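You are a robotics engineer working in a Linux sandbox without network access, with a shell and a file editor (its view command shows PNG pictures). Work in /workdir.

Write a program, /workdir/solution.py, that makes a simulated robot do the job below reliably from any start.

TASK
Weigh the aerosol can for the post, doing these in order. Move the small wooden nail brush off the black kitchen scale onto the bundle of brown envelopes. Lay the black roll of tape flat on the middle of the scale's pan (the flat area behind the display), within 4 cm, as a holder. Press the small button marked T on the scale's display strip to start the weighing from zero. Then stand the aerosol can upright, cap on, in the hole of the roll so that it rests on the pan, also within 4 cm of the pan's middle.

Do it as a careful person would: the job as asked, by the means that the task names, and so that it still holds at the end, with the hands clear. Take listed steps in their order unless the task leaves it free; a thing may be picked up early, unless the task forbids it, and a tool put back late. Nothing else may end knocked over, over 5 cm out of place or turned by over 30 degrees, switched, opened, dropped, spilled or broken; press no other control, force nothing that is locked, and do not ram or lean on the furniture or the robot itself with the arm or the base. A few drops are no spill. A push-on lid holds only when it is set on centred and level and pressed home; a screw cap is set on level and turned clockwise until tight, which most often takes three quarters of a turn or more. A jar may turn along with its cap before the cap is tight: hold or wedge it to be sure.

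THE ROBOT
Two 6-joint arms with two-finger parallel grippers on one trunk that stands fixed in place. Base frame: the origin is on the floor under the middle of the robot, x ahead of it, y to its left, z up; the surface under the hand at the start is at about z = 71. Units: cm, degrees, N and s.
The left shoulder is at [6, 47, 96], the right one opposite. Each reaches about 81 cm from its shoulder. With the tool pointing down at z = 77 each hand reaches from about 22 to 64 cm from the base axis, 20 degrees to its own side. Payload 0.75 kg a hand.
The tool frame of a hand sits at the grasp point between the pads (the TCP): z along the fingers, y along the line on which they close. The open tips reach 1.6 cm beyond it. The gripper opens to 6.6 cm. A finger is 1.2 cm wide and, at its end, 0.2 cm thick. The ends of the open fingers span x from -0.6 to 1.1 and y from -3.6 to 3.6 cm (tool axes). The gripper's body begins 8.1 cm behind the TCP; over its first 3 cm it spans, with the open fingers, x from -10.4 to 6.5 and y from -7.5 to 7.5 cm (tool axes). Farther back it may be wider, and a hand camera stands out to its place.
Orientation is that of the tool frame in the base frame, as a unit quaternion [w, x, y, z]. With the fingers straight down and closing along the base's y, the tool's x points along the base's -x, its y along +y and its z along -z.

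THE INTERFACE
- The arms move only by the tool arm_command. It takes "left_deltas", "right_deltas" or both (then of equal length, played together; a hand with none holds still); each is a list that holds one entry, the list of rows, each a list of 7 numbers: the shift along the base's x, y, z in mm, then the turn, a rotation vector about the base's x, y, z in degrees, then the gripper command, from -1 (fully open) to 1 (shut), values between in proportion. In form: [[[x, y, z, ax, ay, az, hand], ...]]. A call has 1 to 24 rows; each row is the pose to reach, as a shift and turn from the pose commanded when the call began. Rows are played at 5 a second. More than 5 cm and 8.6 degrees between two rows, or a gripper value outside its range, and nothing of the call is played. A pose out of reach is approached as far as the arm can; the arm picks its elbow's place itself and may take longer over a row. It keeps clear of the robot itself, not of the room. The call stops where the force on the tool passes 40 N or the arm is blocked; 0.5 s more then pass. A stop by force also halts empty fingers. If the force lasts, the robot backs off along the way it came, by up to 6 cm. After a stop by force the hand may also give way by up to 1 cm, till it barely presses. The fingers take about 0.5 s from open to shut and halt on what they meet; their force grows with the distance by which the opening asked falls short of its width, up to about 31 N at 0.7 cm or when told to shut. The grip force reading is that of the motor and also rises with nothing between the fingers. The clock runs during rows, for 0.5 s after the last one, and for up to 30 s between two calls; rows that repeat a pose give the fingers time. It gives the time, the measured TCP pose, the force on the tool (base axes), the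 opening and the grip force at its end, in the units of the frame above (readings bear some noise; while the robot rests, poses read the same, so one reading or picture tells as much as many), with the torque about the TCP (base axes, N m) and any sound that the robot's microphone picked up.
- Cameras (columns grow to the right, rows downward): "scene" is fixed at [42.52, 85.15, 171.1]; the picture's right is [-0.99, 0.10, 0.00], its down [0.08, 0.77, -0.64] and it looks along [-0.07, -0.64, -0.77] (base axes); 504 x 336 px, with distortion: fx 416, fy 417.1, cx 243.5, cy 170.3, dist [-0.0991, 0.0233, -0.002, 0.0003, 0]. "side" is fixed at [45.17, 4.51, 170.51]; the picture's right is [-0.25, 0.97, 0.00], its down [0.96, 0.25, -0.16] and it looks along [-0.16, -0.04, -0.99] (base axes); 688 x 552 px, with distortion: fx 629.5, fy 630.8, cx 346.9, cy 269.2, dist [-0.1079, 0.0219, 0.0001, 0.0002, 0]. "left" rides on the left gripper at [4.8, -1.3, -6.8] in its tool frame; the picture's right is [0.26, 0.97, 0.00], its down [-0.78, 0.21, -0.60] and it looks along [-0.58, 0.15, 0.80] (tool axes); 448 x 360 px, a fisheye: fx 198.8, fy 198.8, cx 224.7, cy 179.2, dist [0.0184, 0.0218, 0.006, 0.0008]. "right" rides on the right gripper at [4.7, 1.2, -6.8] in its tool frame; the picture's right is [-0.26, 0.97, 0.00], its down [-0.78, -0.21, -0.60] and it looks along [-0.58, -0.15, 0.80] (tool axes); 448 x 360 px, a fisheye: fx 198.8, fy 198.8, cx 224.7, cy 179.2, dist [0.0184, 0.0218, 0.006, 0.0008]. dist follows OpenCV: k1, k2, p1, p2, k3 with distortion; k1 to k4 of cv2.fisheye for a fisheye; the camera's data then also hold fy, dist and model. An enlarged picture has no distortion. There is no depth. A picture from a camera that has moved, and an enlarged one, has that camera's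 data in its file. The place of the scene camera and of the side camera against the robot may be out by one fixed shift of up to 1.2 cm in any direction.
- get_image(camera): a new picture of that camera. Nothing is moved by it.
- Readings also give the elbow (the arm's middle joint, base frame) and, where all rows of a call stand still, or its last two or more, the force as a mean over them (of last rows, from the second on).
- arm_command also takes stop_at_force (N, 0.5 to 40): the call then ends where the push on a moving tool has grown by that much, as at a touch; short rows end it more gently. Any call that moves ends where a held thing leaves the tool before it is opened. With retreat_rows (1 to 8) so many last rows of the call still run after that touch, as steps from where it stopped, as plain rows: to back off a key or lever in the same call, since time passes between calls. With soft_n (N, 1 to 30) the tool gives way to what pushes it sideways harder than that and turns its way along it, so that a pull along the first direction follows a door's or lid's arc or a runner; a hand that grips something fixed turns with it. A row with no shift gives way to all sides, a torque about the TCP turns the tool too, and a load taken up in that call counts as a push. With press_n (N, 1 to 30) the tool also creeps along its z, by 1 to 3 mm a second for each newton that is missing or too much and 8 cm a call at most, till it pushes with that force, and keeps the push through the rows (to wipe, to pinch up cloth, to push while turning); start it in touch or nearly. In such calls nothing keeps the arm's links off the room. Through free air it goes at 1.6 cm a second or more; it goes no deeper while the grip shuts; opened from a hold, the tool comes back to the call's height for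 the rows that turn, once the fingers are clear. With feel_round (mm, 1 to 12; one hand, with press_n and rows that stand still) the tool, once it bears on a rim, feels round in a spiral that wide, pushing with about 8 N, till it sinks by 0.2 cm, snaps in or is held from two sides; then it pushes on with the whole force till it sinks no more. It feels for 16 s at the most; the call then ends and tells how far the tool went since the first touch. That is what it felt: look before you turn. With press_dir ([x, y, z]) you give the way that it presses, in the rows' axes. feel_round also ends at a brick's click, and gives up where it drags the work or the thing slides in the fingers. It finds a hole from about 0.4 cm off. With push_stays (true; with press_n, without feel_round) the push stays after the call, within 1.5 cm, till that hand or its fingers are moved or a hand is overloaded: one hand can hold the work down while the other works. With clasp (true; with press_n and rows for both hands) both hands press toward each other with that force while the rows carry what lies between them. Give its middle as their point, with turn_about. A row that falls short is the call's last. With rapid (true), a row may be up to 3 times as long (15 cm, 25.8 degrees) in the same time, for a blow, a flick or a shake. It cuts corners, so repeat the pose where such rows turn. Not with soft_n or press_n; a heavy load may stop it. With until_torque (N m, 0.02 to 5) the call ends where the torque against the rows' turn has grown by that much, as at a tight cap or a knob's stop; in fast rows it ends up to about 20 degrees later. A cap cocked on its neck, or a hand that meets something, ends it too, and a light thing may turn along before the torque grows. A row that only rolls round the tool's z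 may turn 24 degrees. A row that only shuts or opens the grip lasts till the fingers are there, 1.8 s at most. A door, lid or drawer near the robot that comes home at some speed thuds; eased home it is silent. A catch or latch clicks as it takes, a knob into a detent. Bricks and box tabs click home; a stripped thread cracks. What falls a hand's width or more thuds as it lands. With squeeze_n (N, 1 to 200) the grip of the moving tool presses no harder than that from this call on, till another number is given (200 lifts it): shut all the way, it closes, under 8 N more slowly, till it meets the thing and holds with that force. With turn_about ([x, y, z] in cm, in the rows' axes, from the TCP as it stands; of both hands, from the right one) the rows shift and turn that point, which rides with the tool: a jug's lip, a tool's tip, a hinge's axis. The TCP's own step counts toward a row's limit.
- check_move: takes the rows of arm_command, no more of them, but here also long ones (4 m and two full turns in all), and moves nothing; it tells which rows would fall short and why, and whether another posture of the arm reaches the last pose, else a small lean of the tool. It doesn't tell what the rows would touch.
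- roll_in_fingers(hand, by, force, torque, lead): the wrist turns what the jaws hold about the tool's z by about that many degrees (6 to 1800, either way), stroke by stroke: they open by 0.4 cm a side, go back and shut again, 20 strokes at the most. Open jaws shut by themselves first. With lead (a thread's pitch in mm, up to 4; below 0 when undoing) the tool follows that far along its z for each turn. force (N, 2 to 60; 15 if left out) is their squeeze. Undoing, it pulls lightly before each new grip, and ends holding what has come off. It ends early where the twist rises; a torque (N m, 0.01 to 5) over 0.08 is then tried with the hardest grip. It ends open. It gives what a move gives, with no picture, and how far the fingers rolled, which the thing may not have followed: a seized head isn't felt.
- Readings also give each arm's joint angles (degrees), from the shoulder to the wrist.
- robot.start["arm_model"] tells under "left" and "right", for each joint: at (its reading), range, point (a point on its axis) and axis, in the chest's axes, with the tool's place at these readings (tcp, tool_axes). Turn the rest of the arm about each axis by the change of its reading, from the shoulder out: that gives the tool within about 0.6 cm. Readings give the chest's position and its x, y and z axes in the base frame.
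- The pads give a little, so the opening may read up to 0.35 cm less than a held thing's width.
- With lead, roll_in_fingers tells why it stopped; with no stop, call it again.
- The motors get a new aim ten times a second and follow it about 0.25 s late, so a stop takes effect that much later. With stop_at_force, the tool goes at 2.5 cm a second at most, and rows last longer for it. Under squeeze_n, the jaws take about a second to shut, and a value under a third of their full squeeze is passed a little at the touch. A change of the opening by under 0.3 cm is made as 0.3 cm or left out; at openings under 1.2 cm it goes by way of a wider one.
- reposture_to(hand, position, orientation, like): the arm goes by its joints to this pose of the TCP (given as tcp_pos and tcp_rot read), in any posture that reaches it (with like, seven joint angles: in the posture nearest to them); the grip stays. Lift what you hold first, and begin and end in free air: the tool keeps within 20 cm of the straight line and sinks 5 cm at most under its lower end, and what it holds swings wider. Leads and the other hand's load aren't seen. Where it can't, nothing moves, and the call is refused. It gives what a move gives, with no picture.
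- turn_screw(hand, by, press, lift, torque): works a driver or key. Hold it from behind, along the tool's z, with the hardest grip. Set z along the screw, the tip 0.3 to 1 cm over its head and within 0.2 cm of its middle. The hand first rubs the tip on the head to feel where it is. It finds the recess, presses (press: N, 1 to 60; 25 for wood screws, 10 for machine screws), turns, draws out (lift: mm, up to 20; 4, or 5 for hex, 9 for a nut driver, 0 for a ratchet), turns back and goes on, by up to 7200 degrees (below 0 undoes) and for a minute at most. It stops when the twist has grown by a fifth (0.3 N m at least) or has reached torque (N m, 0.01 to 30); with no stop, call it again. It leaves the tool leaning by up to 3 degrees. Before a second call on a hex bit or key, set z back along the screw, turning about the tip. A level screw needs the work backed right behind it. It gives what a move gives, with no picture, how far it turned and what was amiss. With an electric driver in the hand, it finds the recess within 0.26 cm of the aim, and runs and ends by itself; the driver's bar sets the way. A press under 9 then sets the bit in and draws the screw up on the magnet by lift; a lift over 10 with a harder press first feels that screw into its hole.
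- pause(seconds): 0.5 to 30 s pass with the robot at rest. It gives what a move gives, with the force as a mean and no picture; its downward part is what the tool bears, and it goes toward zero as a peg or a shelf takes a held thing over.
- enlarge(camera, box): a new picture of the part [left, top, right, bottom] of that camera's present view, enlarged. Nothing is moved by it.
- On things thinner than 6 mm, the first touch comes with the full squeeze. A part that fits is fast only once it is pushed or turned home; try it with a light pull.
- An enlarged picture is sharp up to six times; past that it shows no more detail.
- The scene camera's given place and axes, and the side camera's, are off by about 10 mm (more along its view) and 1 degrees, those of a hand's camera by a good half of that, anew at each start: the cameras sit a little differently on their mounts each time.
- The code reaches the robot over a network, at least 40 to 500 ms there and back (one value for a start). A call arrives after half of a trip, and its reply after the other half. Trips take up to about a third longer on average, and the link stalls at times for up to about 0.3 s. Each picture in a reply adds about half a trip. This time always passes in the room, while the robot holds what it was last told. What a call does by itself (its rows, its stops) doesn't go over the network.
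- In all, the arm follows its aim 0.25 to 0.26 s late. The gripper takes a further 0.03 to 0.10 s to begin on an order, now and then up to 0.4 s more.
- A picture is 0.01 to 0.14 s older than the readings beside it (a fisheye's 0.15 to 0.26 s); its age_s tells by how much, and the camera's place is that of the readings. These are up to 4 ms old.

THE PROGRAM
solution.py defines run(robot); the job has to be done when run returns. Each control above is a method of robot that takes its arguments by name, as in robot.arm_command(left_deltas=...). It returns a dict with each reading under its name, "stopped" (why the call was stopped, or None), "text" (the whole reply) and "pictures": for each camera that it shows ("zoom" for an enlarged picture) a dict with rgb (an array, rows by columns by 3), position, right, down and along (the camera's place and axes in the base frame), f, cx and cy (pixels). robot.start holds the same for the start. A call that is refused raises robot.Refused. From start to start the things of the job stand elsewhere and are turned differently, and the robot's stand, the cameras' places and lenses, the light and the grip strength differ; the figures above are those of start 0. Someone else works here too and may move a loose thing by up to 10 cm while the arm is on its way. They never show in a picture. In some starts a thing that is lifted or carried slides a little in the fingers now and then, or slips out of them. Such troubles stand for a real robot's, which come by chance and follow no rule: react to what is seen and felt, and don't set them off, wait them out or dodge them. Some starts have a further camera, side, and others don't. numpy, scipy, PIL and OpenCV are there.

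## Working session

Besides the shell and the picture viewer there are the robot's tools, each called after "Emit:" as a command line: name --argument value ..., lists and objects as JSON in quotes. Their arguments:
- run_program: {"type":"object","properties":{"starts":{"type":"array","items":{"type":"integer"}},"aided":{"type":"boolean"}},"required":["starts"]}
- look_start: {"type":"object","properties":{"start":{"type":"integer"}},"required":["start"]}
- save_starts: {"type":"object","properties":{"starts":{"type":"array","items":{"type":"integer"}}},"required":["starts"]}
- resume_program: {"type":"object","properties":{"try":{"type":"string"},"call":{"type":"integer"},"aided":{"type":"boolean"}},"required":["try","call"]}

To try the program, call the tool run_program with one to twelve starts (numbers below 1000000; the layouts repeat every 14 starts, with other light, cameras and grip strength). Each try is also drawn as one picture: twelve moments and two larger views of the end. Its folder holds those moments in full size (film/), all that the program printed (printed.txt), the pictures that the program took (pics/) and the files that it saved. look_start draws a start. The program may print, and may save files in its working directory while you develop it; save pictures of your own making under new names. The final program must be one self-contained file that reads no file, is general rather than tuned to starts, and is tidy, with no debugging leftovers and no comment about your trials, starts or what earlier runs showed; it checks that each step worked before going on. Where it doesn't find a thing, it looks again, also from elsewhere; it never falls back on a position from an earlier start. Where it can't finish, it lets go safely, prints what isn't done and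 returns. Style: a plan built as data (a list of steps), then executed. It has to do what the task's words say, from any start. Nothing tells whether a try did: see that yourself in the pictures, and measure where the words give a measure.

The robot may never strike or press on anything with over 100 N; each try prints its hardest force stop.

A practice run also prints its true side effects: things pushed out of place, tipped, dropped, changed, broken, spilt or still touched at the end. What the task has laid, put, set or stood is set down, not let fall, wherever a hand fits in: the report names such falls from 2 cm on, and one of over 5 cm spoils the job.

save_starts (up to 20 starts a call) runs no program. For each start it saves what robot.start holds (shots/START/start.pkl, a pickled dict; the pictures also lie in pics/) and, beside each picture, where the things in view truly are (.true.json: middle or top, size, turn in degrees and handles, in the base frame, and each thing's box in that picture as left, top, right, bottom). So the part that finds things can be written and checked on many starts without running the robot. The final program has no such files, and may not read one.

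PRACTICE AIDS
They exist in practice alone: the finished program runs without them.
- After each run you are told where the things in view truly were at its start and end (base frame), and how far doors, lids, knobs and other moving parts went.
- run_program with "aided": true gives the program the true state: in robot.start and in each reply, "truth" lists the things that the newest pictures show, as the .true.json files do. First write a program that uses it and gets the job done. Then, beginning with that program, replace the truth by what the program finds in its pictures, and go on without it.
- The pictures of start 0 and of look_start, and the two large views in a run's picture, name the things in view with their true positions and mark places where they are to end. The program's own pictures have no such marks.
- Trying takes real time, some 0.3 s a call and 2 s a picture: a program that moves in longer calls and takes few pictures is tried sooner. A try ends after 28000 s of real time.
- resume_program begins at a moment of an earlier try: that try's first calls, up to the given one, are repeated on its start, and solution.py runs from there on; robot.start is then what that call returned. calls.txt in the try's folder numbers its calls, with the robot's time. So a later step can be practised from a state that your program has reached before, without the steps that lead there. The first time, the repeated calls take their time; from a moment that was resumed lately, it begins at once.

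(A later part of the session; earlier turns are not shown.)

```bash
cd /workdir && cat src/g_job.py
```

```text
# ---------------------------------------------------------------- the robot's skills

TIP = 1.6               # the fingers' ends beyond the grasp point
FINGER_BOX = [90, 70, 350, 250]
HIGH = TABLE + CAN_TOP + 5
SEARCH_SPOTS = [(x, y, TABLE) for y in (-22, 0, 22, -42, 42) for x in (36, 58)]

# onto, spot, tolerance: where a thing goes; stops: how far short of it the hand halts to look;
# widths: the openings that show it held; lifts: the heights at which it halts on its way down.
Cargo = namedtuple("Cargo", "onto spot tolerance stops widths lifts")
CARGO = {
    "brush": Cargo("bundle", (0, 0, BUNDLE_TOP), 3.5, (7.5, 4.0, 0), (2.6, 4.3), (3.0, 1.2)),
    "tape": Cargo("scale", PAN, 2.0, (7.5, 4.0, 0), (1.3, 3.4), (2.6, 1.2)),
    "can": Cargo("tape", (0, 0, 0), 1.6, (9.5, 5.5, 2.8, 0), (5.0, 6.1), (7.4, 5.9, 3.5, 1.2)),
}
LEEWAY = (0.4, 0.2, 0.4)        # how nearly the hand has to hit a pose, along its own axes


def grasps(name):
    """Tool poses in a thing's frame that grip it, and how much each is disliked."""
    if name == "brush":
        options = [(pose((0, 0, 2.6), attitude(heading, pitch) @ turn((tilt, 0, 0))),
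                    ((pitch - 90) / 30) ** 2 + (tilt / 5) ** 2)
                   for heading in (0, 180) for pitch in range(40, 141, 10) for tilt in (-12, 0, 12)]
    elif name == "tape":
        options = [(backed(pose(4.78 * level(angle) + 3.8 * UP, attitude(angle + side, pitch)), -0.6),
                    ((pitch - 90) / 22) ** 2)
                   for angle in range(0, 360, 15) for side in (-90, 90) for pitch in range(48, 91, 6)]
    else:
        options = [(pose((0, 0, 11.5), attitude(heading, pitch)), ((pitch - 16) / 10) ** 2)
                   for heading in range(0, 360, 6) for pitch in (4, 10, 16, 22)]
    return tuple(np.array(column) for column in zip(*options))


def upright(frame):
    """The frame turned the shortest way till its z points up."""
    return moved(frame, twist=unit(np.cross(frame[:3, 2], UP)) * between(frame[:3, 2], UP))


def placings(spot, held):
    """Tool poses that stand a thing, held like this, on a spot, turned every way."""
    return np.array([flat_pose(*spot, yaw) for yaw in range(0, 360, 10)]) @ inverse(held)


def display_shows_zero(view, scale):
    """Whether the display holds just two signs, of which the first is a tall ring: 0 g."""
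    xs, ys = np.meshgrid(np.arange(-2.7, 2.7, 0.03), np.arange(-1.0, 1.0, 0.03))
    patch = sample(view.rgb[:, :, 1], view.project(to_base(scale, np.stack([xs, ys, 0 * xs], -1) + DISPLAY)))
    patch = cv2.GaussianBlur(patch, (0, 0), 1.0)
    ink = (patch < np.percentile(patch, (3, 70)).mean()).astype(np.uint8)
    signs, holes = ([box for box in cv2.connectedComponentsWithStats(mask)[2][1:] if 40 < box[4] < mask.size / 2]
                    for mask in (ink, 1 - ink))
    return len(signs) == 2 and len(holes) == 2 and min(holes, key=lambda box: box[0])[3] * 0.03 > 0.6


class Job:
    """Each skill looks before it acts, and again afterwards."""

    def __init__(self, robot):
        self.robot, self.world = robot, World(robot.start)
        self.hands = {name: Hand(robot, self.world, name) for name in HANDS}
        self.lenses = {camera: View(picture) for camera, picture in robot.start["pictures"].items()}
        self.fixed = [camera for camera in FIXED_CAMERAS if camera in self.lenses]
        self.calibrated = self.tared = self.inspected = False

    # ---- seeing

    def take(self, camera, box=None):
        """A new picture, whole or of a part."""
        if box is None:
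            view = View(self.robot.get_image(camera=camera)["pictures"][camera])
        else:
            view = View(self.robot.enlarge(camera=camera, box=box)["pictures"]["zoom"])
        view.pose = self.world.eye(camera, view)
        if camera in HANDS:
            mask_fingers(view, self.world.tool(camera), self.world.openings[camera])
        return view

    def box_round(self, camera, middle, radius):
        """The part of a camera's picture that shows a ball."""
        view = self.lenses[camera]
        view.pose = self.world.eye(camera, view)
        half = np.clip(radius * view.picture["f"] / np.linalg.norm(middle - view.pose[:3, 3]), 28, 160)
        pixel = np.clip(view.project(middle), half, np.array(view.rgb.shape[1::-1]) - half)
        return [int(value) for value in (*(pixel - half), *(pixel + half))]

    def look(self, *cameras, at=None):
        """Bring the known things up to date; tell of each whether it is seen, missed or hidden."""
        verdicts = dict.fromkeys(SHAPES)
        for camera in cameras:
            close = at is not None and camera in self.fixed
            view = self.take(camera, self.box_round(camera, at, 17) if close else None)
            for name in filter(self.world.frames.__contains__, SHAPES):
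                seen = self.world.observe(name, camera, view)
                if seen is not None and not verdicts[name]:
                    verdicts[name] = seen
        return verdicts

    def survey(self):
        """Make sure that all things are where they are believed to be."""
        for name, seen in self.look(*self.fixed).items():
            if name not in self.world.frames or (seen is False and name not in self.world.holders):
                self.find(name)

    def view_from(self, hand, points, distances=(17, 22, 28), lowest=TABLE):
        """Bring a hand's camera to where it sees these points; tell whether there is such a place."""
        eye, middle = self.world.mounts[hand.name][:3, 3], np.mean(points, 0)
        options = [(distance, heading, pitch) for distance in distances
                   for heading in range(-180, 180, 15) for pitch in range(35, 96, 10)]
        tools = np.array([pose(middle, attitude(heading, pitch)) @ pose(-eye - distance * unit((-0.15, 0, 1)))
                          for distance, heading, pitch in options])
        postures, costs = hand.rate(tools, hand.balls(), margin=5.0)
        costs += [(distance - distances[0]) / 6 + excess(60 - pitch, 25) for distance, _, pitch in options]
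        costs += np.abs(postures - hand.joints).max(1) / 100 + 3 * (postures[:, 4] * hand.joints[4] < 0)
        costs += 100 * (tools[:, 2, 3] < lowest)
        best = np.argsort(costs)[:60]
        hidden = [1 - self.world.in_sight(points, to_base(tools[i], eye), (hand.name,)).mean() for i in best]
        choice = best[np.argmin(costs[best] + 12 * np.array(hidden))]
        if costs[choice] < 100:
            hand.travel(postures[choice])
        return costs[choice] < 100

    def spot_from_above(self, name, spot):
        """Look for a thing round a spot with the nearer free hand."""
        free = [hand for hand in self.hands.values() if not hand.load]
        hand = min(free, key=lambda one: apart(self.world.shoulders[one.name], spot))
        if len(free) == 2:
            self.hands[other_hand(hand.name)].park()
        hand.open_to(WIDE)
        points = (spot[0], spot[1], TABLE + 5) + circle(7, 8)[0]
        return self.view_from(hand, points, (28, 34, 40), HIGH) and self.world.observe(name, hand.name, self.take(hand.name))

    def find(self, name):
        """Look for a thing where it was, then everywhere, with every camera."""
        def fixed_cameras_show_it():
            return any(self.world.observe(name, camera, self.take(camera)) for camera in self.fixed)

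        if name in self.world.frames and fixed_cameras_show_it():
            return
        for hand in self.hands.values():
            if not hand.load:
                hand.park()
        if name in self.world.frames:
            if fixed_cameras_show_it() or self.spot_from_above(name, self.world.pose(name)[:3, 3]):
                return
            self.world.forget(name)
        if not fixed_cameras_show_it() and not any(self.spot_from_above(name, spot) for spot in SEARCH_SPOTS):
            raise Trouble(f"the {name} is nowhere to be seen")

    # ---- getting ready

    def calibrate(self, hand):
        """Find where the hand's camera sits against its fingers."""
        views, openings = [], []
        for opening in (0, WIDE / 2, WIDE):
            hand.open_to(opening)
            views.append(self.take(hand.name, FINGER_BOX))
            views[-1].pose = self.world.mounts[hand.name]
            openings.append(hand.opening)
        self.world.mounts[hand.name] = moved(self.world.mounts[hand.name], mount_shift(views, openings))

    def prepare(self):
        if not self.calibrated:
            for hand in self.hands.values():
                inward = unit((self.world.shoulders[hand.name] - hand.tool[:3, 3]) * (1, 1, 0))
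                hand.glide(moved(hand.tool, 4 * inward + UP * max(0, 104 - hand.tool[2, 3])), 3.0)
                hand.park()
                self.calibrate(hand)
            self.calibrated = True
        views = {camera: self.take(camera) for camera in self.fixed}
        for name in SHAPES:
            for camera, view in views.items():
                self.world.observe(name, camera, view)
            if name not in self.world.frames:
                self.find(name)

    def ready(self):
        return self.calibrated and all(name in self.world.frames for name in SHAPES)

    # ---- reaching

    def close_in(self, name, options, dislike, stops, opening):
        """Bring a hand to the best of some tool poses in a thing's frame, by stops at which it looks."""
        for _ in range(6):
            self.survey()
            tools, choices = self.world.pose(name) @ options, []
            for hand in self.hands.values():
                postures, costs = hand.rate(backed(tools, stops[0]))
                final, final_costs = hand.rate(tools, ignore=(name,), margin=2.0)
                costs = costs / 3 + final_costs + 100 * (costs > 100) + 100 * (postures[:, 4] * final[:, 4] < 0)
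                costs += dislike(hand, costs < 100) + np.abs(postures - hand.joints).max(1) / 150
                choices.append((costs.min(), hand, postures[costs.argmin()], options[costs.argmin()]))
            cost, hand, posture, option = min(choices, key=lambda choice: choice[0])
            if cost > 100:
                raise Trouble(f"no hand reaches the {name}")
            self.hands[other_hand(hand.name)].park()
            hand.open_to(opening)
            hand.travel(posture)
            if self.follow_in(hand, name, option, stops):
                return hand, option
        raise Trouble(f"the {name} isn't where it is looked for")

    def follow_in(self, hand, name, option, stops):
        """Approach a thing stop by stop; back off and tell False if it has moved or can't be seen."""
        for index, back in enumerate(stops):
            planned = self.world.pose(name) @ option
            if index:
                hand.settle(backed(planned, back), LEEWAY)
            seen = self.look(hand.name)[name]
            shift, twist = change(planned, self.world.pose(name) @ option)
            if seen is False or np.linalg.norm(shift) > 2.5 or np.linalg.norm(twist) > 12 or not (seen or index):
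                if index:
                    hand.glide(backed(hand.tool, stops[0] - back))
                if not seen:
                    self.find(name)
                return False
            hand.settle(backed(self.world.pose(name) @ option, back), np.multiply(LEEWAY, 1.5 if index else 5))
        return True

    # ---- carrying

    def goal(self, name):
        return to_base(self.world.pose(CARGO[name].onto), CARGO[name].spot)

    def pick(self, name):
        options, awkward = grasps(name)

        def dislike(hand, feasible):
            costs = awkward + 100
            if feasible.any():
                tools = np.concatenate([placings(self.goal(name), inverse(option)) for option in options[feasible]])
                onward = hand.rate(tools, ignore=(name, CARGO[name].onto), margin=2.0)[1]
                costs[feasible] += onward.reshape(feasible.sum(), -1).min(1) - 100
            return costs

        hand, _ = self.close_in(name, options, dislike, CARGO[name].stops, WIDE)
        self.world.put(name, self.world.pose(name), six(0.4, 4), hand.name)
        hand.open_to(0)
        self.check_grip(hand)
        hand.glide(moved(hand.tool, 2.5 * UP), 1.5)
        self.check_grip(hand)
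        self.look(hand.name)
        return hand

    def holds(self, hand):
        low, high = CARGO[hand.load].widths
        return low < hand.opening < high

    def check_grip(self, hand):
        if not self.holds(hand):
            raise Trouble(f"the {hand.load} isn't held")

    def aim(self, hand, place):
        """The tool pose that has the held thing upright with its foot at a place; and that foot in the tool."""
        thing = self.world.pose(hand.load)
        held = inverse(hand.tool) @ thing
        return pose(place, upright(thing)[:3, :3]) @ inverse(held), held[:3, 3]

    def carry(self, hand, spot):
        """Bring the held thing over a spot."""
        name = hand.load
        tools, ignore = placings(spot, inverse(hand.tool) @ self.world.pose(name)), (CARGO[name].onto,)
        postures, costs = hand.rate(pose(CARGO[name].lifts[0] * UP) @ tools, ignore=ignore, margin=2.0)
        final, final_costs = hand.rate(tools, ignore=ignore, margin=2.0)
        costs += final_costs + np.abs(postures - hand.joints).max(1) / 60 + 100 * (postures[:, 4] * final[:, 4] < 0)
        if costs.min() > 100:
            raise Trouble(f"the {hand.name} hand doesn't reach the place for the {name}")
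        hand.travel(postures[costs.argmin()])
        self.check_grip(hand)

    def set_down(self, hand, spot_now):
        """Lower the held thing, stop by stop, onto a spot that is kept in view, and let go."""
        name, watcher, spot = hand.load, self.hands[other_hand(hand.name)], spot_now()
        cameras, tolerance = [hand.name], CARGO[name].tolerance / 5
        self.carry(hand, spot)
        if name == "can":
            cameras += self.fixed
            if self.view_from(watcher, spot + circle(5, 8)[0] + UP * 7):
                cameras.append(watcher.name)
        for index, lift in enumerate(CARGO[name].lifts):
            for attempt in range(4):
                if index or attempt:
                    target, foot = self.aim(hand, spot_now() + lift * UP)
                    hand.glide(target, 1.0)
                    if self.world.pose(name)[2, 3] > spot_now()[2] + lift + 0.9:
                        raise Trouble(f"something is in the way of the {name}")
                    hand.settle(target, (0.4, tolerance, tolerance), foot)
                self.look(*(camera for camera in cameras if camera in HANDS or not index + attempt), at=spot + UP * 12)
                self.check_grip(hand)
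                if apart(spot_now(), spot) > 2.5:
                    raise Trouble(f"the place for the {name} has moved")
                if apart(self.world.pose(name)[:3, 3], spot_now()) < (1.5 * tolerance if index else 1.0):
                    break
        hand.glide(self.aim(hand, spot_now() - 0.3 * UP)[0], 0.5)
        self.release(hand)
        if not self.look(*cameras, at=spot + UP * 12)[name]:
            self.find(name)

    def release(self, hand):
        name = hand.load
        self.world.lay(name, self.world.pose(name), 1.0)
        hand.open_to(WIDE)
        hand.glide(backed(hand.tool, CARGO[name].stops[0]), 1.5)

    def put_aside(self, hand):
        """Stand the held thing on the nearest bare part of the table."""
        name, place = hand.load, self.world.pose(hand.load)[:3, 3]
        spots = np.array([(x, y, TABLE) for x in range(28, int(self.world.far_edge()) - 12, 2) for y in range(-40, 41, 2)])
        room = np.min([beside(spots, frame, body) for frame, body in self.world.bodies((name,))], 0)
        costs = np.linalg.norm(spots - place, axis=1) + 10 * excess(SHAPES[name].body[0] + 6 - room, 1)
        costs += 0.5 * np.linalg.norm(spots - self.world.shoulders[hand.name], axis=1)
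        self.set_down(hand, lambda: spots[costs.argmin()])

    def free_hands(self, keep=None):
        for hand in self.hands.values():
            if hand.load not in (None, keep):
                self.put_aside(hand)

    def move(self, name):
        self.free_hands(keep=name)
        self.inspected = False
        self.tared &= name != "tape"
        hand = self.hands[self.world.holders[name]] if name in self.world.holders else self.pick(name)
        self.survey()
        self.set_down(hand, lambda: self.goal(name))

    def rests(self, name):
        """Whether a thing was last seen standing free on its spot."""
        if name in self.world.holders or not self.ready():
            return False
        frame, goal = self.world.pose(name), self.goal(name)
        return (apart(frame[:3, 3], goal) < CARGO[name].tolerance and abs(frame[2, 3] - goal[2]) < 1.0
                and between(frame[:3, 2], UP) < 8)

    # ---- the scale

    def tare(self):
        self.free_hands()
        self.inspected = False
        options = [(heading, pitch) for heading in range(0, 360, 10) for pitch in range(60, 91, 6)]
        tools = np.array([backed(pose(BUTTON, attitude(*option)), TIP) for option in options])
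        awkward = np.array([excess(90 - pitch, 15) for _, pitch in options])
        hand, option = self.close_in("scale", tools, lambda *_: awkward, (7.5, 3.0, 1.2), 0)
        for _ in range(4):      # each push that is held up adds to the force
            hand.glide(pose(-0.6 * UP) @ self.world.pose("scale") @ option, 0.5)
            if "click" in hand.heard:
                break
        hand.glide(backed(self.world.pose("scale") @ option, 8.0))
        hand.open_to(WIDE)
        self.view_from(hand, to_base(self.world.pose("scale"), border(3.2, 1.4, 0, 2)[0] + DISPLAY + 0.3 * UP))
        self.look(hand.name)
        view = self.take(hand.name, self.box_round(hand.name, to_base(self.world.pose("scale"), DISPLAY), 6))
        self.tared = display_shows_zero(view, self.world.pose("scale"))

    def is_tared(self):
        return self.tared

    # ---- ending

    def withdraw(self):
        self.free_hands()
        for hand in self.hands.values():
            hand.park()
        self.survey()
        self.inspected = True

    def is_withdrawn(self):
        return self.inspected

    def recover(self):
        """After a trouble: open a hand that has lost its load, and get both hands into free air."""
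        self.world.read(self.robot.pause(seconds=2))
        for hand in self.hands.values():
            name = hand.load
            if name and self.holds(hand):
                rise = self.goal(name)[2] + CARGO[name].lifts[0] - self.world.pose(name)[2, 3]
                hand.glide(moved(hand.tool, UP * max(rise, 0.1)), 1.5)
            elif name:
                self.release(hand)
                self.find(name)
            elif self.world.clearance(hand.name, hand.joints, hand.balls())[0] < 1.5:
                hand.glide(backed(hand.tool, 7.5), 1.5)


# ---------------------------------------------------------------- the plan

Step = namedtuple("Step", "words act check about")
PLAN = [
    Step("find the things", Job.prepare, Job.ready, ()),
    Step("move the nail brush onto the envelopes", Job.move, Job.rests, ("brush",)),
    Step("lay the roll of tape on the middle of the pan", Job.move, Job.rests, ("tape",)),
    Step("press T to weigh from zero", Job.tare, Job.is_tared, ()),
    Step("stand the can in the roll", Job.move, Job.rests, ("can",)),
    Step("take the hands away and look it all over", Job.withdraw, Job.is_withdrawn, ()),
]
TRIES = 6


def open_steps(job):
    return [step for step in PLAN if not step.check(job, *step.about)]


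def attempt(job, act, *about):
    """Do one thing; after a trouble, get back into a safe state."""
    for action, arguments in ((act, about), (Job.recover, ()), (Job.recover, ())):
        try:
            return action(job, *arguments)
        except (Trouble, job.robot.Refused) as trouble:
            print("Trouble:", trouble)


def run(robot):
    """Work on the first step whose check fails, till none is left or one has used up its tries."""
    job, tries = Job(robot), dict.fromkeys(PLAN, TRIES)
    while open_steps(job) and tries[open_steps(job)[0]]:
        step = open_steps(job)[0]
        tries[step] -= 1
        attempt(job, step.act, *step.about)
    if open_steps(job):
        attempt(job, Job.withdraw)
    for step in open_steps(job):
        print("Not done:", step.words)
```

```bash
cd /workdir && cat dev/wrap.py dev/lib.py dev/lg.sh dev/show.py dev/ov.py dev/moves.py dev/t_mv.py dev/t_su.py dev/summ.py; ls runs; ls runs/009_start13
```

```text
# ======== development wrapper (never part of the final program)
import pickle, time, traceback, os
np.set_printoptions(precision=2, suppress=True, linewidth=200)
_NAMES = {'scale':'kitchen scale','bundle':'bundle of envelopes','brush':'nail brush','tape':'duct tape','can':'air freshener can'}
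_MOVES=[]
_LOG, _PICS, _CALLS, _S = [], [], [], {'t':0,'truth':{},'fresh':set()}
def _say(*a): _LOG.append('%6.1f '%_S['t']+' '.join(str(x) for x in a))
class _Proxy:
    def __init__(s, r): s._r = r; s._note(r.start)
    def _note(s, r):
        _S['t'] = r.get('t', _S['t'])
        if r.get('truth'):
            _S['truth'].update({t['name']: t for t in r['truth']}); _S['fresh']={t['name'] for t in r['truth']}
    def __getattr__(s, n):
        f = getattr(s._r, n)
        if n in ('start','Refused'): return f
        def g(**kw):
            try: r = f(**kw)
            except s._r.Refused as e:
                _CALLS.append((n,kw,{'refused':str(e)})); _say('REFUSED', n, e); raise
            s._note(r); _CALLS.append((n, kw, {k: v for k, v in r.items() if k not in ('pictures','scene','side','left','right','zoom')}))
            if r.get('stopped'): _say('#%d'%len(_CALLS),'STOP', r['stopped'][:150])
            for l in r['text'].split('\n'):
                if l.startswith('heard'): _say('SOUND', l[:150])
            return r
        return g
def _wrap(cls, name, before=None, after=None):
    f = getattr(cls, name)
    def g(self, *a, **k):
        if before: before(self, *a, **k)
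        r = f(self, *a, **k)
        if after: after(self, r, *a, **k)
        return r
    setattr(cls, name, g)
def _terr(w, name):
    t = _S['truth'].get(_NAMES[name])
    if not t or name not in w.frames or _NAMES[name] not in _S['fresh']: return ''
    h = {'can':19.5}.get(name, SHAPES[name].body[2])
    return f"err {to_base(w.pose(name),(0,0,h/2))-t['centre']} tilt {between(w.pose(name)[:3,2],UP):.0f}/{t['tilt']}"
def _took(job, v, cam, box=None):
    _PICS.append(dict(cam=cam, box=box, pic=v.picture, call=len(_CALLS), t=_S['t'], world=pickle.dumps(job.world.__dict__), marks={}, truth=dict(_S['truth']))); v.index=len(_PICS)-1
def _sighted(w, r, name, cam, v):
    v.last = r
def _observed(w, r, name, cam, v):
    S = getattr(v,'last',[]); v.last=[]; i=getattr(v,'index',-1)
    if i>=0 and S: _PICS[i]['marks'][name]=(r,S[0].pixels,S[0].support/SHAPES[name].plain,S[0].seen)
    if r is not None or S: _say(f'  p{i} {cam} {name} {r}', ' '.join(f'{s.support/SHAPES[name].plain:.2f}/{s.seen:.2f}' for s in S[:1]), (w.pose(name)[:3,3] if name in w.frames else ''), _terr(w,name))
def _followed(h, r, postures, *a, **k):
    goal=np.asarray(postures)[-1]; arm=h.world.arm(h.name); c=_CALLS[-1][2]
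    _say(f'#{len(_CALLS)} {h.name} at',h.tool[:3,3],'miss',h.tool[:3,3]-arm.tool(goal)[:3,3],'dq',(h.joints-goal).round(1),'sl',np.sign(h.slack).astype(int),'q',h.joints.round().astype(int),'F',c.get(h.name+'_contact_force'),'op',h.opening)
    _MOVES.append((h.name,goal,h.joints,h.slack,len(_CALLS),h.load))
_wrap(Job,'take',after=_took); _wrap(World,'sightings',after=_sighted); _wrap(World,'observe',after=_observed); _wrap(Hand,'follow',after=_followed)
_wrap(World,'put',before=lambda w,n,f,d,holder=None:_say('   put',n,f[:3,3],holder or ''))
_wrap(Hand,'open_to',after=lambda h,r,o:_say(f'#{len(_CALLS)} {h.name} grip',o,h.opening,_CALLS[-1][2].get(h.name+'_finger_force')))
_wrap(Job,'calibrate',after=lambda j,r,h:_say('mount',h.name,j.world.mounts[h.name][:3,3]))
for _n in ('pick','set_down','find','view_from','close_in','recover','put_aside','release','survey','spot_from_above'):
    if hasattr(Job,_n): _wrap(Job,_n,before=lambda j,*a,_n=_n,**k:_say('==',_n,*[x if isinstance(x,str) else x.name for x in a if isinstance(x,(str,Hand))]))
_wrap(Hand,'flip_wrist',after=lambda h,r,p:_say('flip',h.name,h.joints))
_at=attempt
def attempt(job,act,*about):
    _say('====',act.__name__,*about); return _at(job,act,*about)
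_dz=display_shows_zero
def display_shows_zero(v,s):
    r=_dz(v,s); _say('DISPLAY',r,'p%d'%v.index); return r
_ti=Trouble.__init__
def _tinit(s,*a): _ti(s,*a); _say('TROUBLE',*a)
Trouble.__init__=_tinit
_run = run
def run(robot):
    t0=time.process_time()
    try: _run(_Proxy(robot))
    except Exception: _say(traceback.format_exc()); print(traceback.format_exc()[-200:])
    finally:
        open('log.txt','w').write('\n'.join(_LOG)+'\n'); pickle.dump(_PICS,open('pics.pkl','wb')); pickle.dump(_CALLS,open('calls.pkl','wb')); pickle.dump(_MOVES,open('moves.pkl','wb'))
        pickle.dump({k:v for k,v in robot.start.items()},open('start.pkl','wb'))
        print(f"t {_S['t']} cpu {time.process_time()-t0:.0f} calls {len(_CALLS)} pics {len(_PICS)} troubles {sum('TROUBLE' in l for l in _LOG)}")
import sys,pickle,time,json,glob,os
exec(''.join(open(f).read() for f in sorted(glob.glob('/workdir/src/*.py'))))
sys.path.insert(0,'/workdir/dev')
from mont import mont
np.set_printoptions(precision=2,suppress=True,linewidth=200)
NAMES={'scale':'kitchen scale','bundle':'bundle of envelopes','brush':'nail brush','tape':'duct tape','can':'air freshener can'}
def truth_poses(T):
    if isinstance(T,list): T={t['name']:t for t in T}
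    return {k:flat_pose(*T[n]['centre'][:2],T[n]['foot_top_z'][0],T[n]['yaw']) for k,n in NAMES.items() if n in T}
def rtool(st,h):
    q=st[h+'_tcp_rot']; return pose(st[h+'_tcp_pos'],Rotation.from_quat(list(q[1:])+list(q[:1])).as_matrix())
def rq(st,h): return np.array(st[h+'_joint angles'])[[0,1,3,4,5,6]]*((-1,1,1,-1,1,-1) if h=='left' else 1)
def bright(rgb): return (255*(np.asarray(rgb,float)[:,:,::-1]/255.)**0.7).astype(np.uint8).copy()
def load(run):
    return pickle.load(open(f'/workdir/runs/{run}/pics.pkl','rb'))
def restore(p):
    """world as it was when picture p was taken, and the view"""
    w=World.__new__(World); w.__dict__.update(pickle.loads(p['world'])); v=View(p['pic']); cam=p['cam']
    v.pose=w.eye(cam,v)
    if cam in HANDS: mask_fingers(v,w.tool(cam),w.openings[cam])
    return w,v
#!/bin/bash
# condensed log: dev/lg.sh RUN [from_t] [to_t]
awk -v a=${2:-0} -v b=${3:-99999} '$1+0>=a && $1+0<=b' /workdir/runs/$1/log.txt | sed -E 's/ +/ /g; s/\[ /[/g; s/ \]/]/g; s/ dq .* F / F /' | cut -c1-${W:-130}
# python3 dev/show.py RUN i j k ... [-c cols] [-s scale]: montage of logged pictures with marks
exec(open('/workdir/dev/lib.py').read())
def show(run,ids,cols=3,scale=1.0,marks=True,out='/tmp/m.png'):
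    P=pickle.load(open(f'/workdir/runs/{run}/pics.pkl','rb')); ims=[]
    for i in ids:
        p=P[i]; im=bright(p['pic']['rgb'])
        if marks:
            for k,(r,px,c,s) in p['marks'].items():
                for x,y in px: cv2.circle(im,(int(round(x)),int(round(y))),1,(0,255,0) if r else (0,0,255),-1)
        cv2.putText(im,f"{i} {p['cam']} {p['t']:.0f}s",(4,16),0,0.55,(0,255,255),1)
        f=min(448/im.shape[1],360/im.shape[0]); im=cv2.resize(im,None,fx=f,fy=f,interpolation=cv2.INTER_AREA if f<1 else cv2.INTER_CUBIC)
        ims.append(im)
    cv2.imwrite(out,mont(ims,cols,scale))
if __name__=='__main__':
    a=sys.argv[2:]; o={}
    for f,k,t in (('-c','cols',int),('-s','scale',float),('-m','marks',int)):
        if f in a: j=a.index(f); o[k]=t(a[j+1]); del a[j:j+2]
    show(sys.argv[1],[int(x) for x in a],**o)
# python3 dev/ov.py RUN i j ..: believed outlines (before the picture was used, blue), fitted points (green/red)
exec(open('/workdir/dev/lib.py').read())
P=load(sys.argv[1]); ims=[]
for i in map(int,sys.argv[2:]):
    p=P[i]; w,v=restore(p); im=bright(v.rgb)
    for n in w.frames:
        f=w.pose(n); pts=to_base(f,SHAPES[n].outlines[0](to_local(f,v.pose[:3,3])).points)
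        for x,y in v.project(pts[w.legible(n,p['cam'],v,pts)]): cv2.circle(im,(int(round(x)),int(round(y))),1,(255,120,0),-1)
    for k,(r,px,c,s) in p['marks'].items():
        for x,y in px: cv2.circle(im,(int(round(x)),int(round(y))),1,(0,255,0) if r else (0,0,255),-1)
    cv2.putText(im,f"{i} {p['cam']} {p['t']:.0f}s",(4,16),0,0.55,(0,255,255),1)
    f=min(448/im.shape[1],360/im.shape[0]); ims.append(cv2.resize(im,None,fx=f,fy=f,interpolation=cv2.INTER_AREA if f<1 else cv2.INTER_CUBIC))
cv2.imwrite('/tmp/m.png',mont(ims,min(3,len(ims))))
# which things moved without being held (from the truth logged with the pictures)
exec(open('dev/lib.py').read())
for run in sorted(glob.glob('runs/'+sys.argv[1]+'*')):
    P=pickle.load(open(run+'/pics.pkl','rb')); last={}; out=[]
    for i,p in enumerate(P):
        held=pickle.loads(p['world'])['holders']
        for k,n in NAMES.items():
            if n not in p['truth']: continue
            c=np.array(p['truth'][n]['centre']); y=p['truth'][n]['yaw']
            if k in last and np.linalg.norm(c-last[k][0])>0.7 and not (k in held or last[k][2]) and c[2]<last[k][0][2]+.3: out.append(f"{k}@{p['t']:.0f}s p{i} {(c-last[k][0]).round(1)} {wrap(y-last[k][1]):.0f}deg")
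            last[k]=(c,y,k in held)
    print(run[5:],'; '.join(out))
exec(open('dev/lib.py').read())
rows=[]
for run in sorted(glob.glob('runs/'+sys.argv[1]+'*')):
    M=pickle.load(open(run+'/moves.pkl','rb')); C=pickle.load(open(run+'/calls.pkl','rb')); prev={}
    for h,goal,q,sl,n,load_ in M:
        if h in prev and C[n-1][0]=='arm_command':
            q0,s0,g0=prev[h]; rows.append((goal-q0,q-goal,sl,s0,q,q0-g0))
        prev[h]=(q,sl,goal)
D,E,S,S0,Q,E0=(np.array(x) for x in zip(*rows)); size=np.abs(D).max(1)
for j in range(6):
    line=f'joint {j}: '
    for nm,m in (('tiny',size<1.5),('small',(size>=1.5)&(size<12))):
        for rev in (0,1):
            k=m&((np.sign(S[:,j])!=np.sign(S0[:,j]))==rev)&(np.abs(D[:,j])>.12)&(np.abs(S0[:,j])>.05)
            o=E[k,j]*np.sign(D[k,j]); line+=f'{nm} {"rev" if rev else "same"} n{k.sum()} over {np.median(o):+.2f}±{o.std():.2f} | '
    print(line)
rows=[]
for run in sorted(glob.glob('runs/'+sys.argv[1]+'*')):
    M=pickle.load(open(run+'/moves.pkl','rb')); C=pickle.load(open(run+'/calls.pkl','rb')); prev={}; L=[]
    for h,goal,q,sl,n,load_ in M:
        if h in prev and C[n-1][0]=='arm_command':
            q0,s0=prev[h]; d=goal-q0
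            if np.abs(d).max()<14 and abs(d[1])>.15 and sl[1]*s0[1]<0:
                t=Arm(np.zeros(3)).links(q); L.append(((q-goal)[1]*np.sign(d[1]),np.sign(d[1]),np.hypot(*t[2][0,:2]),abs(d[1]),h=='left',np.sign(d[2])*np.sign(d[1]),sl[2]*s0[2]<0))
        prev[h]=(q,sl)
    L=np.array(L); rows.append(L); print(run[9:],L[L[:,4]==1,0].mean().round(2),L[L[:,4]==0,0].mean().round(2),end='; ')
L=np.vstack(rows); A=np.c_[np.ones(len(L)),L[:,1],(L[:,2]-48)/10,np.minimum(L[:,3],2),L[:,5],L[:,6]]; c=np.linalg.lstsq(A,L[:,0],rcond=None)[0]; print('\n1,dir,reach,size,elbowdir,elbowrev',c,L[:,0].std(),(L[:,0]-A@c).std())
exec(open('dev/lib.py').read())
from multiprocessing import Pool
_w=World.weigh; LOG=[]
def weigh(s,m,src,n):
    r=_w(s,m,src,n); LOG.append(r[2]-(m(r[0])**2).sum()); return r
World.weigh=weigh
def one(run):
    P=pickle.load(open(run+'/pics.pkl','rb')); out=[]
    for i,p in enumerate(P):
        if not p['marks'] or i<8: continue
        w,v=restore(p)
        for n in SHAPES:
            if n not in w.frames: continue
            LOG.clear(); r=w.observe(n,p['cam'],v)
            if LOG: out.append((run[9:],i,p['cam'] in HANDS,n,n in w.holders,LOG[0],len(LOG),r))
    return out
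R=sum(Pool(2).map(one,[r for r in sorted(glob.glob('runs/'+sys.argv[1]+'*')) if 'start13' not in r]),[])
pickle.dump(R,open('/tmp/su.pkl','wb'))
for hand in (0,1):
    for held in (0,1):
        for n in SHAPES:
            s=np.array([r[5] for r in R if r[2]==hand and r[4]==held and r[3]==n])
            if len(s): print('hand' if hand else 'fixed','held' if held else '',n,len(s),np.percentile(s,(50,90,97)).round(1),'>12:',(s>12).sum(),'>30:',(s>30).sum())
print([(r[0],r[1],r[3],int(r[5])) for r in R if r[5]>20])
import pickle,json,glob,sys,os
import numpy as np
for i in sorted(int(x) for x in os.listdir('shots')):
    s=pickle.load(open(f'shots/{i}/start.pkl','rb'))
    T={}
    for f in glob.glob(f'shots/{i}/pics/*.true.json'):
        for t in json.load(open(f))['things']: T[t['name']]=t
    print('==',i,list(s['pictures']),'L',s['left_tcp_pos'],'R',s['right_tcp_pos'],'chest',s['chest position'], 'scene',s['pictures']['scene']['position'], s['pictures']['scene']['rgb'].shape, 'side', s['pictures'].get('side',{}).get('position'))
    for n,t in T.items():
        print('   ',n,t.get('centre',t.get('top')),t.get('size'),t.get('yaw'),t.get('foot_top_z'))
002_start0
003_start13
003_start2
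003_start3
003_start4
003_start6
004_start2
005_start0
006_start0
006_start14
006_start7
008_start1
009_start10
009_start11
009_start12
009_start13
009_start2
009_start3
009_start4
009_start5
009_start6
009_start7
009_start8
009_start9
calls.pkl
calls.txt
film
film.png
log.txt
moves.pkl
pics
pics.pkl
printed.txt
solution.py
start.pkl
```

```bash
cd /workdir && python3 dev/t_mv.py 009 2>&1 | cut -c1-260; cp -r src /tmp/src_bak2
```

```text
joint 0: tiny same n14 over +0.07±0.09 | tiny rev n39 over +0.11±0.11 | small same n115 over -0.02±0.14 | small rev n91 over +0.02±0.15 | 
joint 1: tiny same n75 over -0.03±0.18 | tiny rev n25 over -0.14±0.29 | small same n159 over -0.14±0.29 | small rev n159 over -0.64±0.40 | 
joint 2: tiny same n10 over +0.06±0.27 | tiny rev n130 over +0.58±0.30 | small same n152 over -0.05±0.48 | small rev n140 over +0.29±0.57 | 
joint 3: tiny same n40 over +0.23±0.31 | tiny rev n57 over +0.10±0.31 | small same n122 over +0.08±0.38 | small rev n158 over -0.03±0.37 | 
joint 4: tiny same n29 over +0.27±0.32 | tiny rev n93 over +0.15±0.31 | small same n189 over +0.08±0.38 | small rev n127 over +0.22±0.37 | 
joint 5: tiny same n41 over +0.18±0.24 | tiny rev n51 over +0.11±0.36 | small same n138 over -0.01±0.40 | small rev n130 over -0.08±0.40 | 
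start10 -0.7 -0.7; start11 -0.55 -0.43; start12 -0.65 -0.69; start13 -0.65 -0.5; start2 -0.6 -0.65; start3 -0.84 -0.35; start4 -0.68 -0.62; start5 -0.45 -0.52; start6 -0.64 -0.61; start7 -1.17 -0.47; start8 -0.72 -0.31; start9 -0.69 -0.6; 
1,dir,reach,size,elbowdir,elbowrev [-0.14  0.07 -0.34 -0.26 -0.06 -0.03] 0.3952010132352073 0.3009092820367608
```

```bash
cd /workdir && dev/lg.sh 009_start7 20 110 | grep -v '  p[0-9]' | grep -v ' p[0-9]* ' | head -60; sed -n 1,200p runs/009_start7/log.txt | grep ' at ' | sed -E 's/ +/ /g' | cut -c1-170 | sed -n 5,22p
```

```text
 21.7 #13 right grip 3.3 3.31 0.0
 23.8 #15 right grip 6.6 6.61 0.0
 23.8 mount right [3.89 1.7 -6.34]
 23.8 put scale [41.36 -5.68 71.] 
 23.8 put bundle [49.21 19.22 71.] 
 23.8 put can [59.35 -23.95 71.] 
 23.8 put tape [39.92 -24.73 71.] 
 23.8 put brush [34.92 -0.8 72.8] 
 23.8 ==== move brush
 23.8 == pick brush
 23.8 == close_in brush
 23.8 == survey
 23.8 #20 left grip 6.6 6.61 None
 34.0 #21 left at [35.14 0.67 81.22] miss [-0.23 0.55 -1.52] F [-3.9, 4.5, 4.8] op 6.61
 37.0 #23 left at [36.41 -1.05 83.01] miss [0.32 -0.32 0.24] F [-14.9, 21.0, 0.3] op 6.61
 39.3 #24 left at [36.12 -1.34 79.38] miss [-0.11 -0.01 0.07] F [-10.1, 17.1, 3.6] op 6.61
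 42.6 #26 left at [36.2 -1.85 75.25] miss [-0.21 0.12 -0.13] F [-8.9, 16.3, 5.0] op 6.61
 42.6 put brush [36.44 -1.84 72.81] left
 45.6 #28 left grip 0 3.5 31.5
 48.1 #29 left at [36.31 -1.88 77.38] miss [-0.09 0.05 -0.67] F [-2.4, 3.1, -9.0] op 3.5
 48.1 == survey
 48.1 == set_down left
 55.1 #33 left at [49.7 19.71 77.94] miss [-0.46 0.12 -0.18] F [9.8, -7.2, -0.5] op 3.5
 58.1 #35 left at [50.62 19.06 77.39] miss [0.35 -0.19 0.93] F [-17.6, 10.8, 3.6] op 3.5
 60.1 #36 left at [50.13 19.44 76.32] miss [-0.14 0.19 -0.18] F [0.1, 0.1, 2.9] op 3.5
 63.3 #38 left at [50.2 19.25 75.51] miss [0.06 -0.08 0.48] F [1.7, -0.5, 9.6] op 3.5
 63.3 == release left
 63.3 put brush [50.16 19.18 72.4] 
 65.6 #39 left grip 6.6 6.61 0.1
 68.7 #40 left at [49.96 19.66 82.23] miss [0.36 -0.1 -0.62] F [-2.4, 0.9, -9.3] op 6.61
 68.7 ==== move tape
 68.7 == pick tape
 68.7 == close_in tape
 68.7 == survey
 76.1 #44 left at [27.13 40.64 105.39] miss [0.07 -0.33 1.49] F [10.9, -4.8, 6.7] op 6.61
 76.1 #44 right grip 6.6 6.61 0.0
 79.9 #45 right at [40.65 -30.07 80.92] miss [-0.37 -0.35 -0.74] F [-4.3, -1.9, 4.5] op 6.61
 82.8 #47 right at [41.71 -29.46 78.42] miss [0.26 0.19 0.23] F [-9.3, -3.8, 5.3] op 6.61
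 85.9 #49 right at [41.72 -29.59 74.2] miss [-0.09 -0.13 0.01] F [-7.9, -4.5, 6.0] op 6.61
 85.9 put tape [39.95 -25.05 71.01] right
 88.3 #51 right grip 0 1.71 31.8
 90.6 #52 right at [41.34 -29.78 76.25] miss [-0.46 -0.28 -0.45] F [5.2, 1.5, -13.2] op 1.71
 90.6 == survey
 90.6 == set_down right
 97.5 #56 right at [44.28 -10.01 77.84] miss [-0.12 -0.33 -0.78] F [-11.1, -10.1, 2.1] op 1.71
 100.2 #58 right at [45.04 -9.17 77.7] miss [0.59 0.44 0.52] F [-7.3, -5.6, 3.2] op 1.71
 102.2 #59 right at [44.03 -9.79 76.73] miss [-0.42 -0.19 -0.45] F [1.0, 0.8, 1.4] op 1.71
 104.3 #60 right at [44.94 -9.44 77.66] miss [0.48 0.16 0.49] F [0.0, 1.3, -7.2] op 1.71
 106.2 #61 right at [44.17 -9.74 76.87] miss [-0.29 -0.13 -0.3] F [13.1, 13.0, -6.7] op 1.71
 109.7 #63 right at [44.57 -9.39 75.98] miss [0.12 0.2 0.31] F [-11.7, -11.2, 4.3] op 1.71
 109.7 == release right
 109.7 put tape [44.34 -4.63 72.8] 
 34.0 #21 left at [35.14 0.67 81.22] miss [-0.23 0.55 -1.52] dq [ 0.2 1.4 0.4 -0.2 0.1 0.4] sl [-1 1 1 -1 -1 1] q [-56 43 72 -4 57 22] F [-3.9, 4.5, 4.8] op 6.61
 37.0 #23 left at [36.41 -1.05 83.01] miss [ 0.32 -0.32 0.24] dq [ 0.2 0.3 -1. -0.2 0.1 0.1] sl [ 1 1 -1 -1 1 1] q [-56 45 63 -5 63 24] F [-14.9, 21.0, 0.3] op 6.61
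 39.3 #24 left at [36.12 -1.34 79.38] miss [-0.11 -0.01 0.07] dq [-0.2 -0.1 0.1 0.4 0.1 -0.2] sl [-1 1 -1 1 -1 -1] q [-57 49 64 -5 60 24] F [-10.1, 17.1, 3.6] op 6.61
 42.6 #26 left at [36.2 -1.85 75.25] miss [-0.21 0.12 -0.13] dq [-0.1 -0.4 1. -0.1 -0.7 0.2] sl [-1 1 -1 -1 -1 1] q [-57 54 62 -6 56 25] F [-8.9, 16.3, 5.0] op 6.61
 48.1 #29 left at [36.31 -1.88 77.38] miss [-0.09 0.05 -0.67] dq [ 0. 1. -0.6 -0.1 0.3 0.2] sl [-1 -1 -1 1 1 -1] q [-57 52 61 -6 59 25] F [-2.4, 3.1, -9.0] op 3.5
 55.1 #33 left at [49.7 19.71 77.94] miss [-0.46 0.12 -0.18] dq [-0.4 -0.2 0.7 0.7 0.2 -0.9] sl [ 1 1 1 1 -1 -1] q [-32 42 80 0 53 9] F [9.8, -7.2, -0.5] op 3.5
 58.1 #35 left at [50.62 19.06 77.39] miss [ 0.35 -0.19 0.93] dq [-0. -1. -0.1 0.2 -0.1 -0.1] sl [ 1 1 -1 -1 1 1] q [-32 44 78 -1 53 10] F [-17.6, 10.8, 3.6] op 3.5
 60.1 #36 left at [50.13 19.44 76.32] miss [-0.14 0.19 -0.18] dq [ 0.1 -0. 0.4 -0.2 -0.1 -0.1] sl [ 1 1 1 -1 1 1] q [-32 45 78 -1 53 10] F [0.1, 0.1, 2.9] op 3.5
 63.3 #38 left at [50.2 19.25 75.51] miss [ 0.06 -0.08 0.48] dq [ 0. -0.5 -0.2 -0.1 0.5 0.3] sl [ 1 1 1 -1 -1 1] q [-32 46 78 -2 51 11] F [1.7, -0.5, 9.6] op 3.5
 68.7 #40 left at [49.96 19.66 82.23] miss [ 0.36 -0.1 -0.62] dq [ 0.1 1.4 -1.3 -0. 0.2 -0.1] sl [ 1 -1 -1 1 1 -1] q [-32 38 78 -2 59 10] F [-2.4, 0.9, -9.3] op 6.61
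 76.1 #44 left at [ 27.13 40.64 105.39] miss [ 0.07 -0.33 1.49] dq [-1.6 -0.8 -2.1 0.9 1.2 -1.6] sl [ 1 -1 1 1 1 -1] q [-18 -38 124 0 77 0] F [10.9, -4.8, 6.7] op 6.61
 79.9 #45 right at [ 40.65 -30.07 80.92] miss [-0.37 -0.35 -0.74] dq [-0.1 1. 0.1 -0.2 0.5 -0.3] sl [ 1 1 1 -1 -1 1] q [ 26 20 115 0 41 5] F [-4.3, -1.9, 4.5] op 6.61
 82.8 #47 right at [ 41.71 -29.46 78.42] miss [0.26 0.19 0.23] dq [ 0.1 -0.2 -0.3 -0.2 -0.2 0.4] sl [-1 1 -1 1 -1 -1] q [ 26 24 114 1 36 5] F [-9.3, -3.8, 5.3] op 6.61
 85.9 #49 right at [ 41.72 -29.59 74.2 ] miss [-0.09 -0.13 0.01] dq [-0.1 -0.2 0.5 -0.2 -0.4 0.5] sl [-1 1 -1 1 -1 1] q [ 26 31 114 1 31 6] F [-7.9, -4.5, 6.0] op 6.61
 90.6 #52 right at [ 41.34 -29.78 76.25] miss [-0.46 -0.28 -0.45] dq [ 0. 0.5 0.2 -0.3 0.6 0.3] sl [-1 -1 1 -1 1 1] q [ 26 27 114 1 36 6] F [5.2, 1.5, -13.2] op 1.71
 97.5 #56 right at [ 44.28 -10.01 77.84] miss [-0.12 -0.33 -0.78] dq [ 0.3 0.9 -0. -1.5 0.3 0.6] sl [ 1 1 1 -1 -1 1] q [46 46 73 -6 59 46] F [-11.1, -10.1, 2.1] op 1.71
 100.2 #58 right at [45.04 -9.17 77.7 ] miss [0.59 0.44 0.52] dq [-0.1 -0. -1. -0.1 -0.3 -0.1] sl [-1 1 -1 1 -1 -1] q [45 47 72 -4 57 45] F [-7.3, -5.6, 3.2] op 1.71
 102.2 #59 right at [44.03 -9.79 76.73] miss [-0.42 -0.19 -0.45] dq [ 0.2 0.1 0.8 -0.1 -0.2 0.4] sl [1 1 1 1 1 1] q [46 47 73 -4 57 45] F [1.0, 0.8, 1.4] op 1.71
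```

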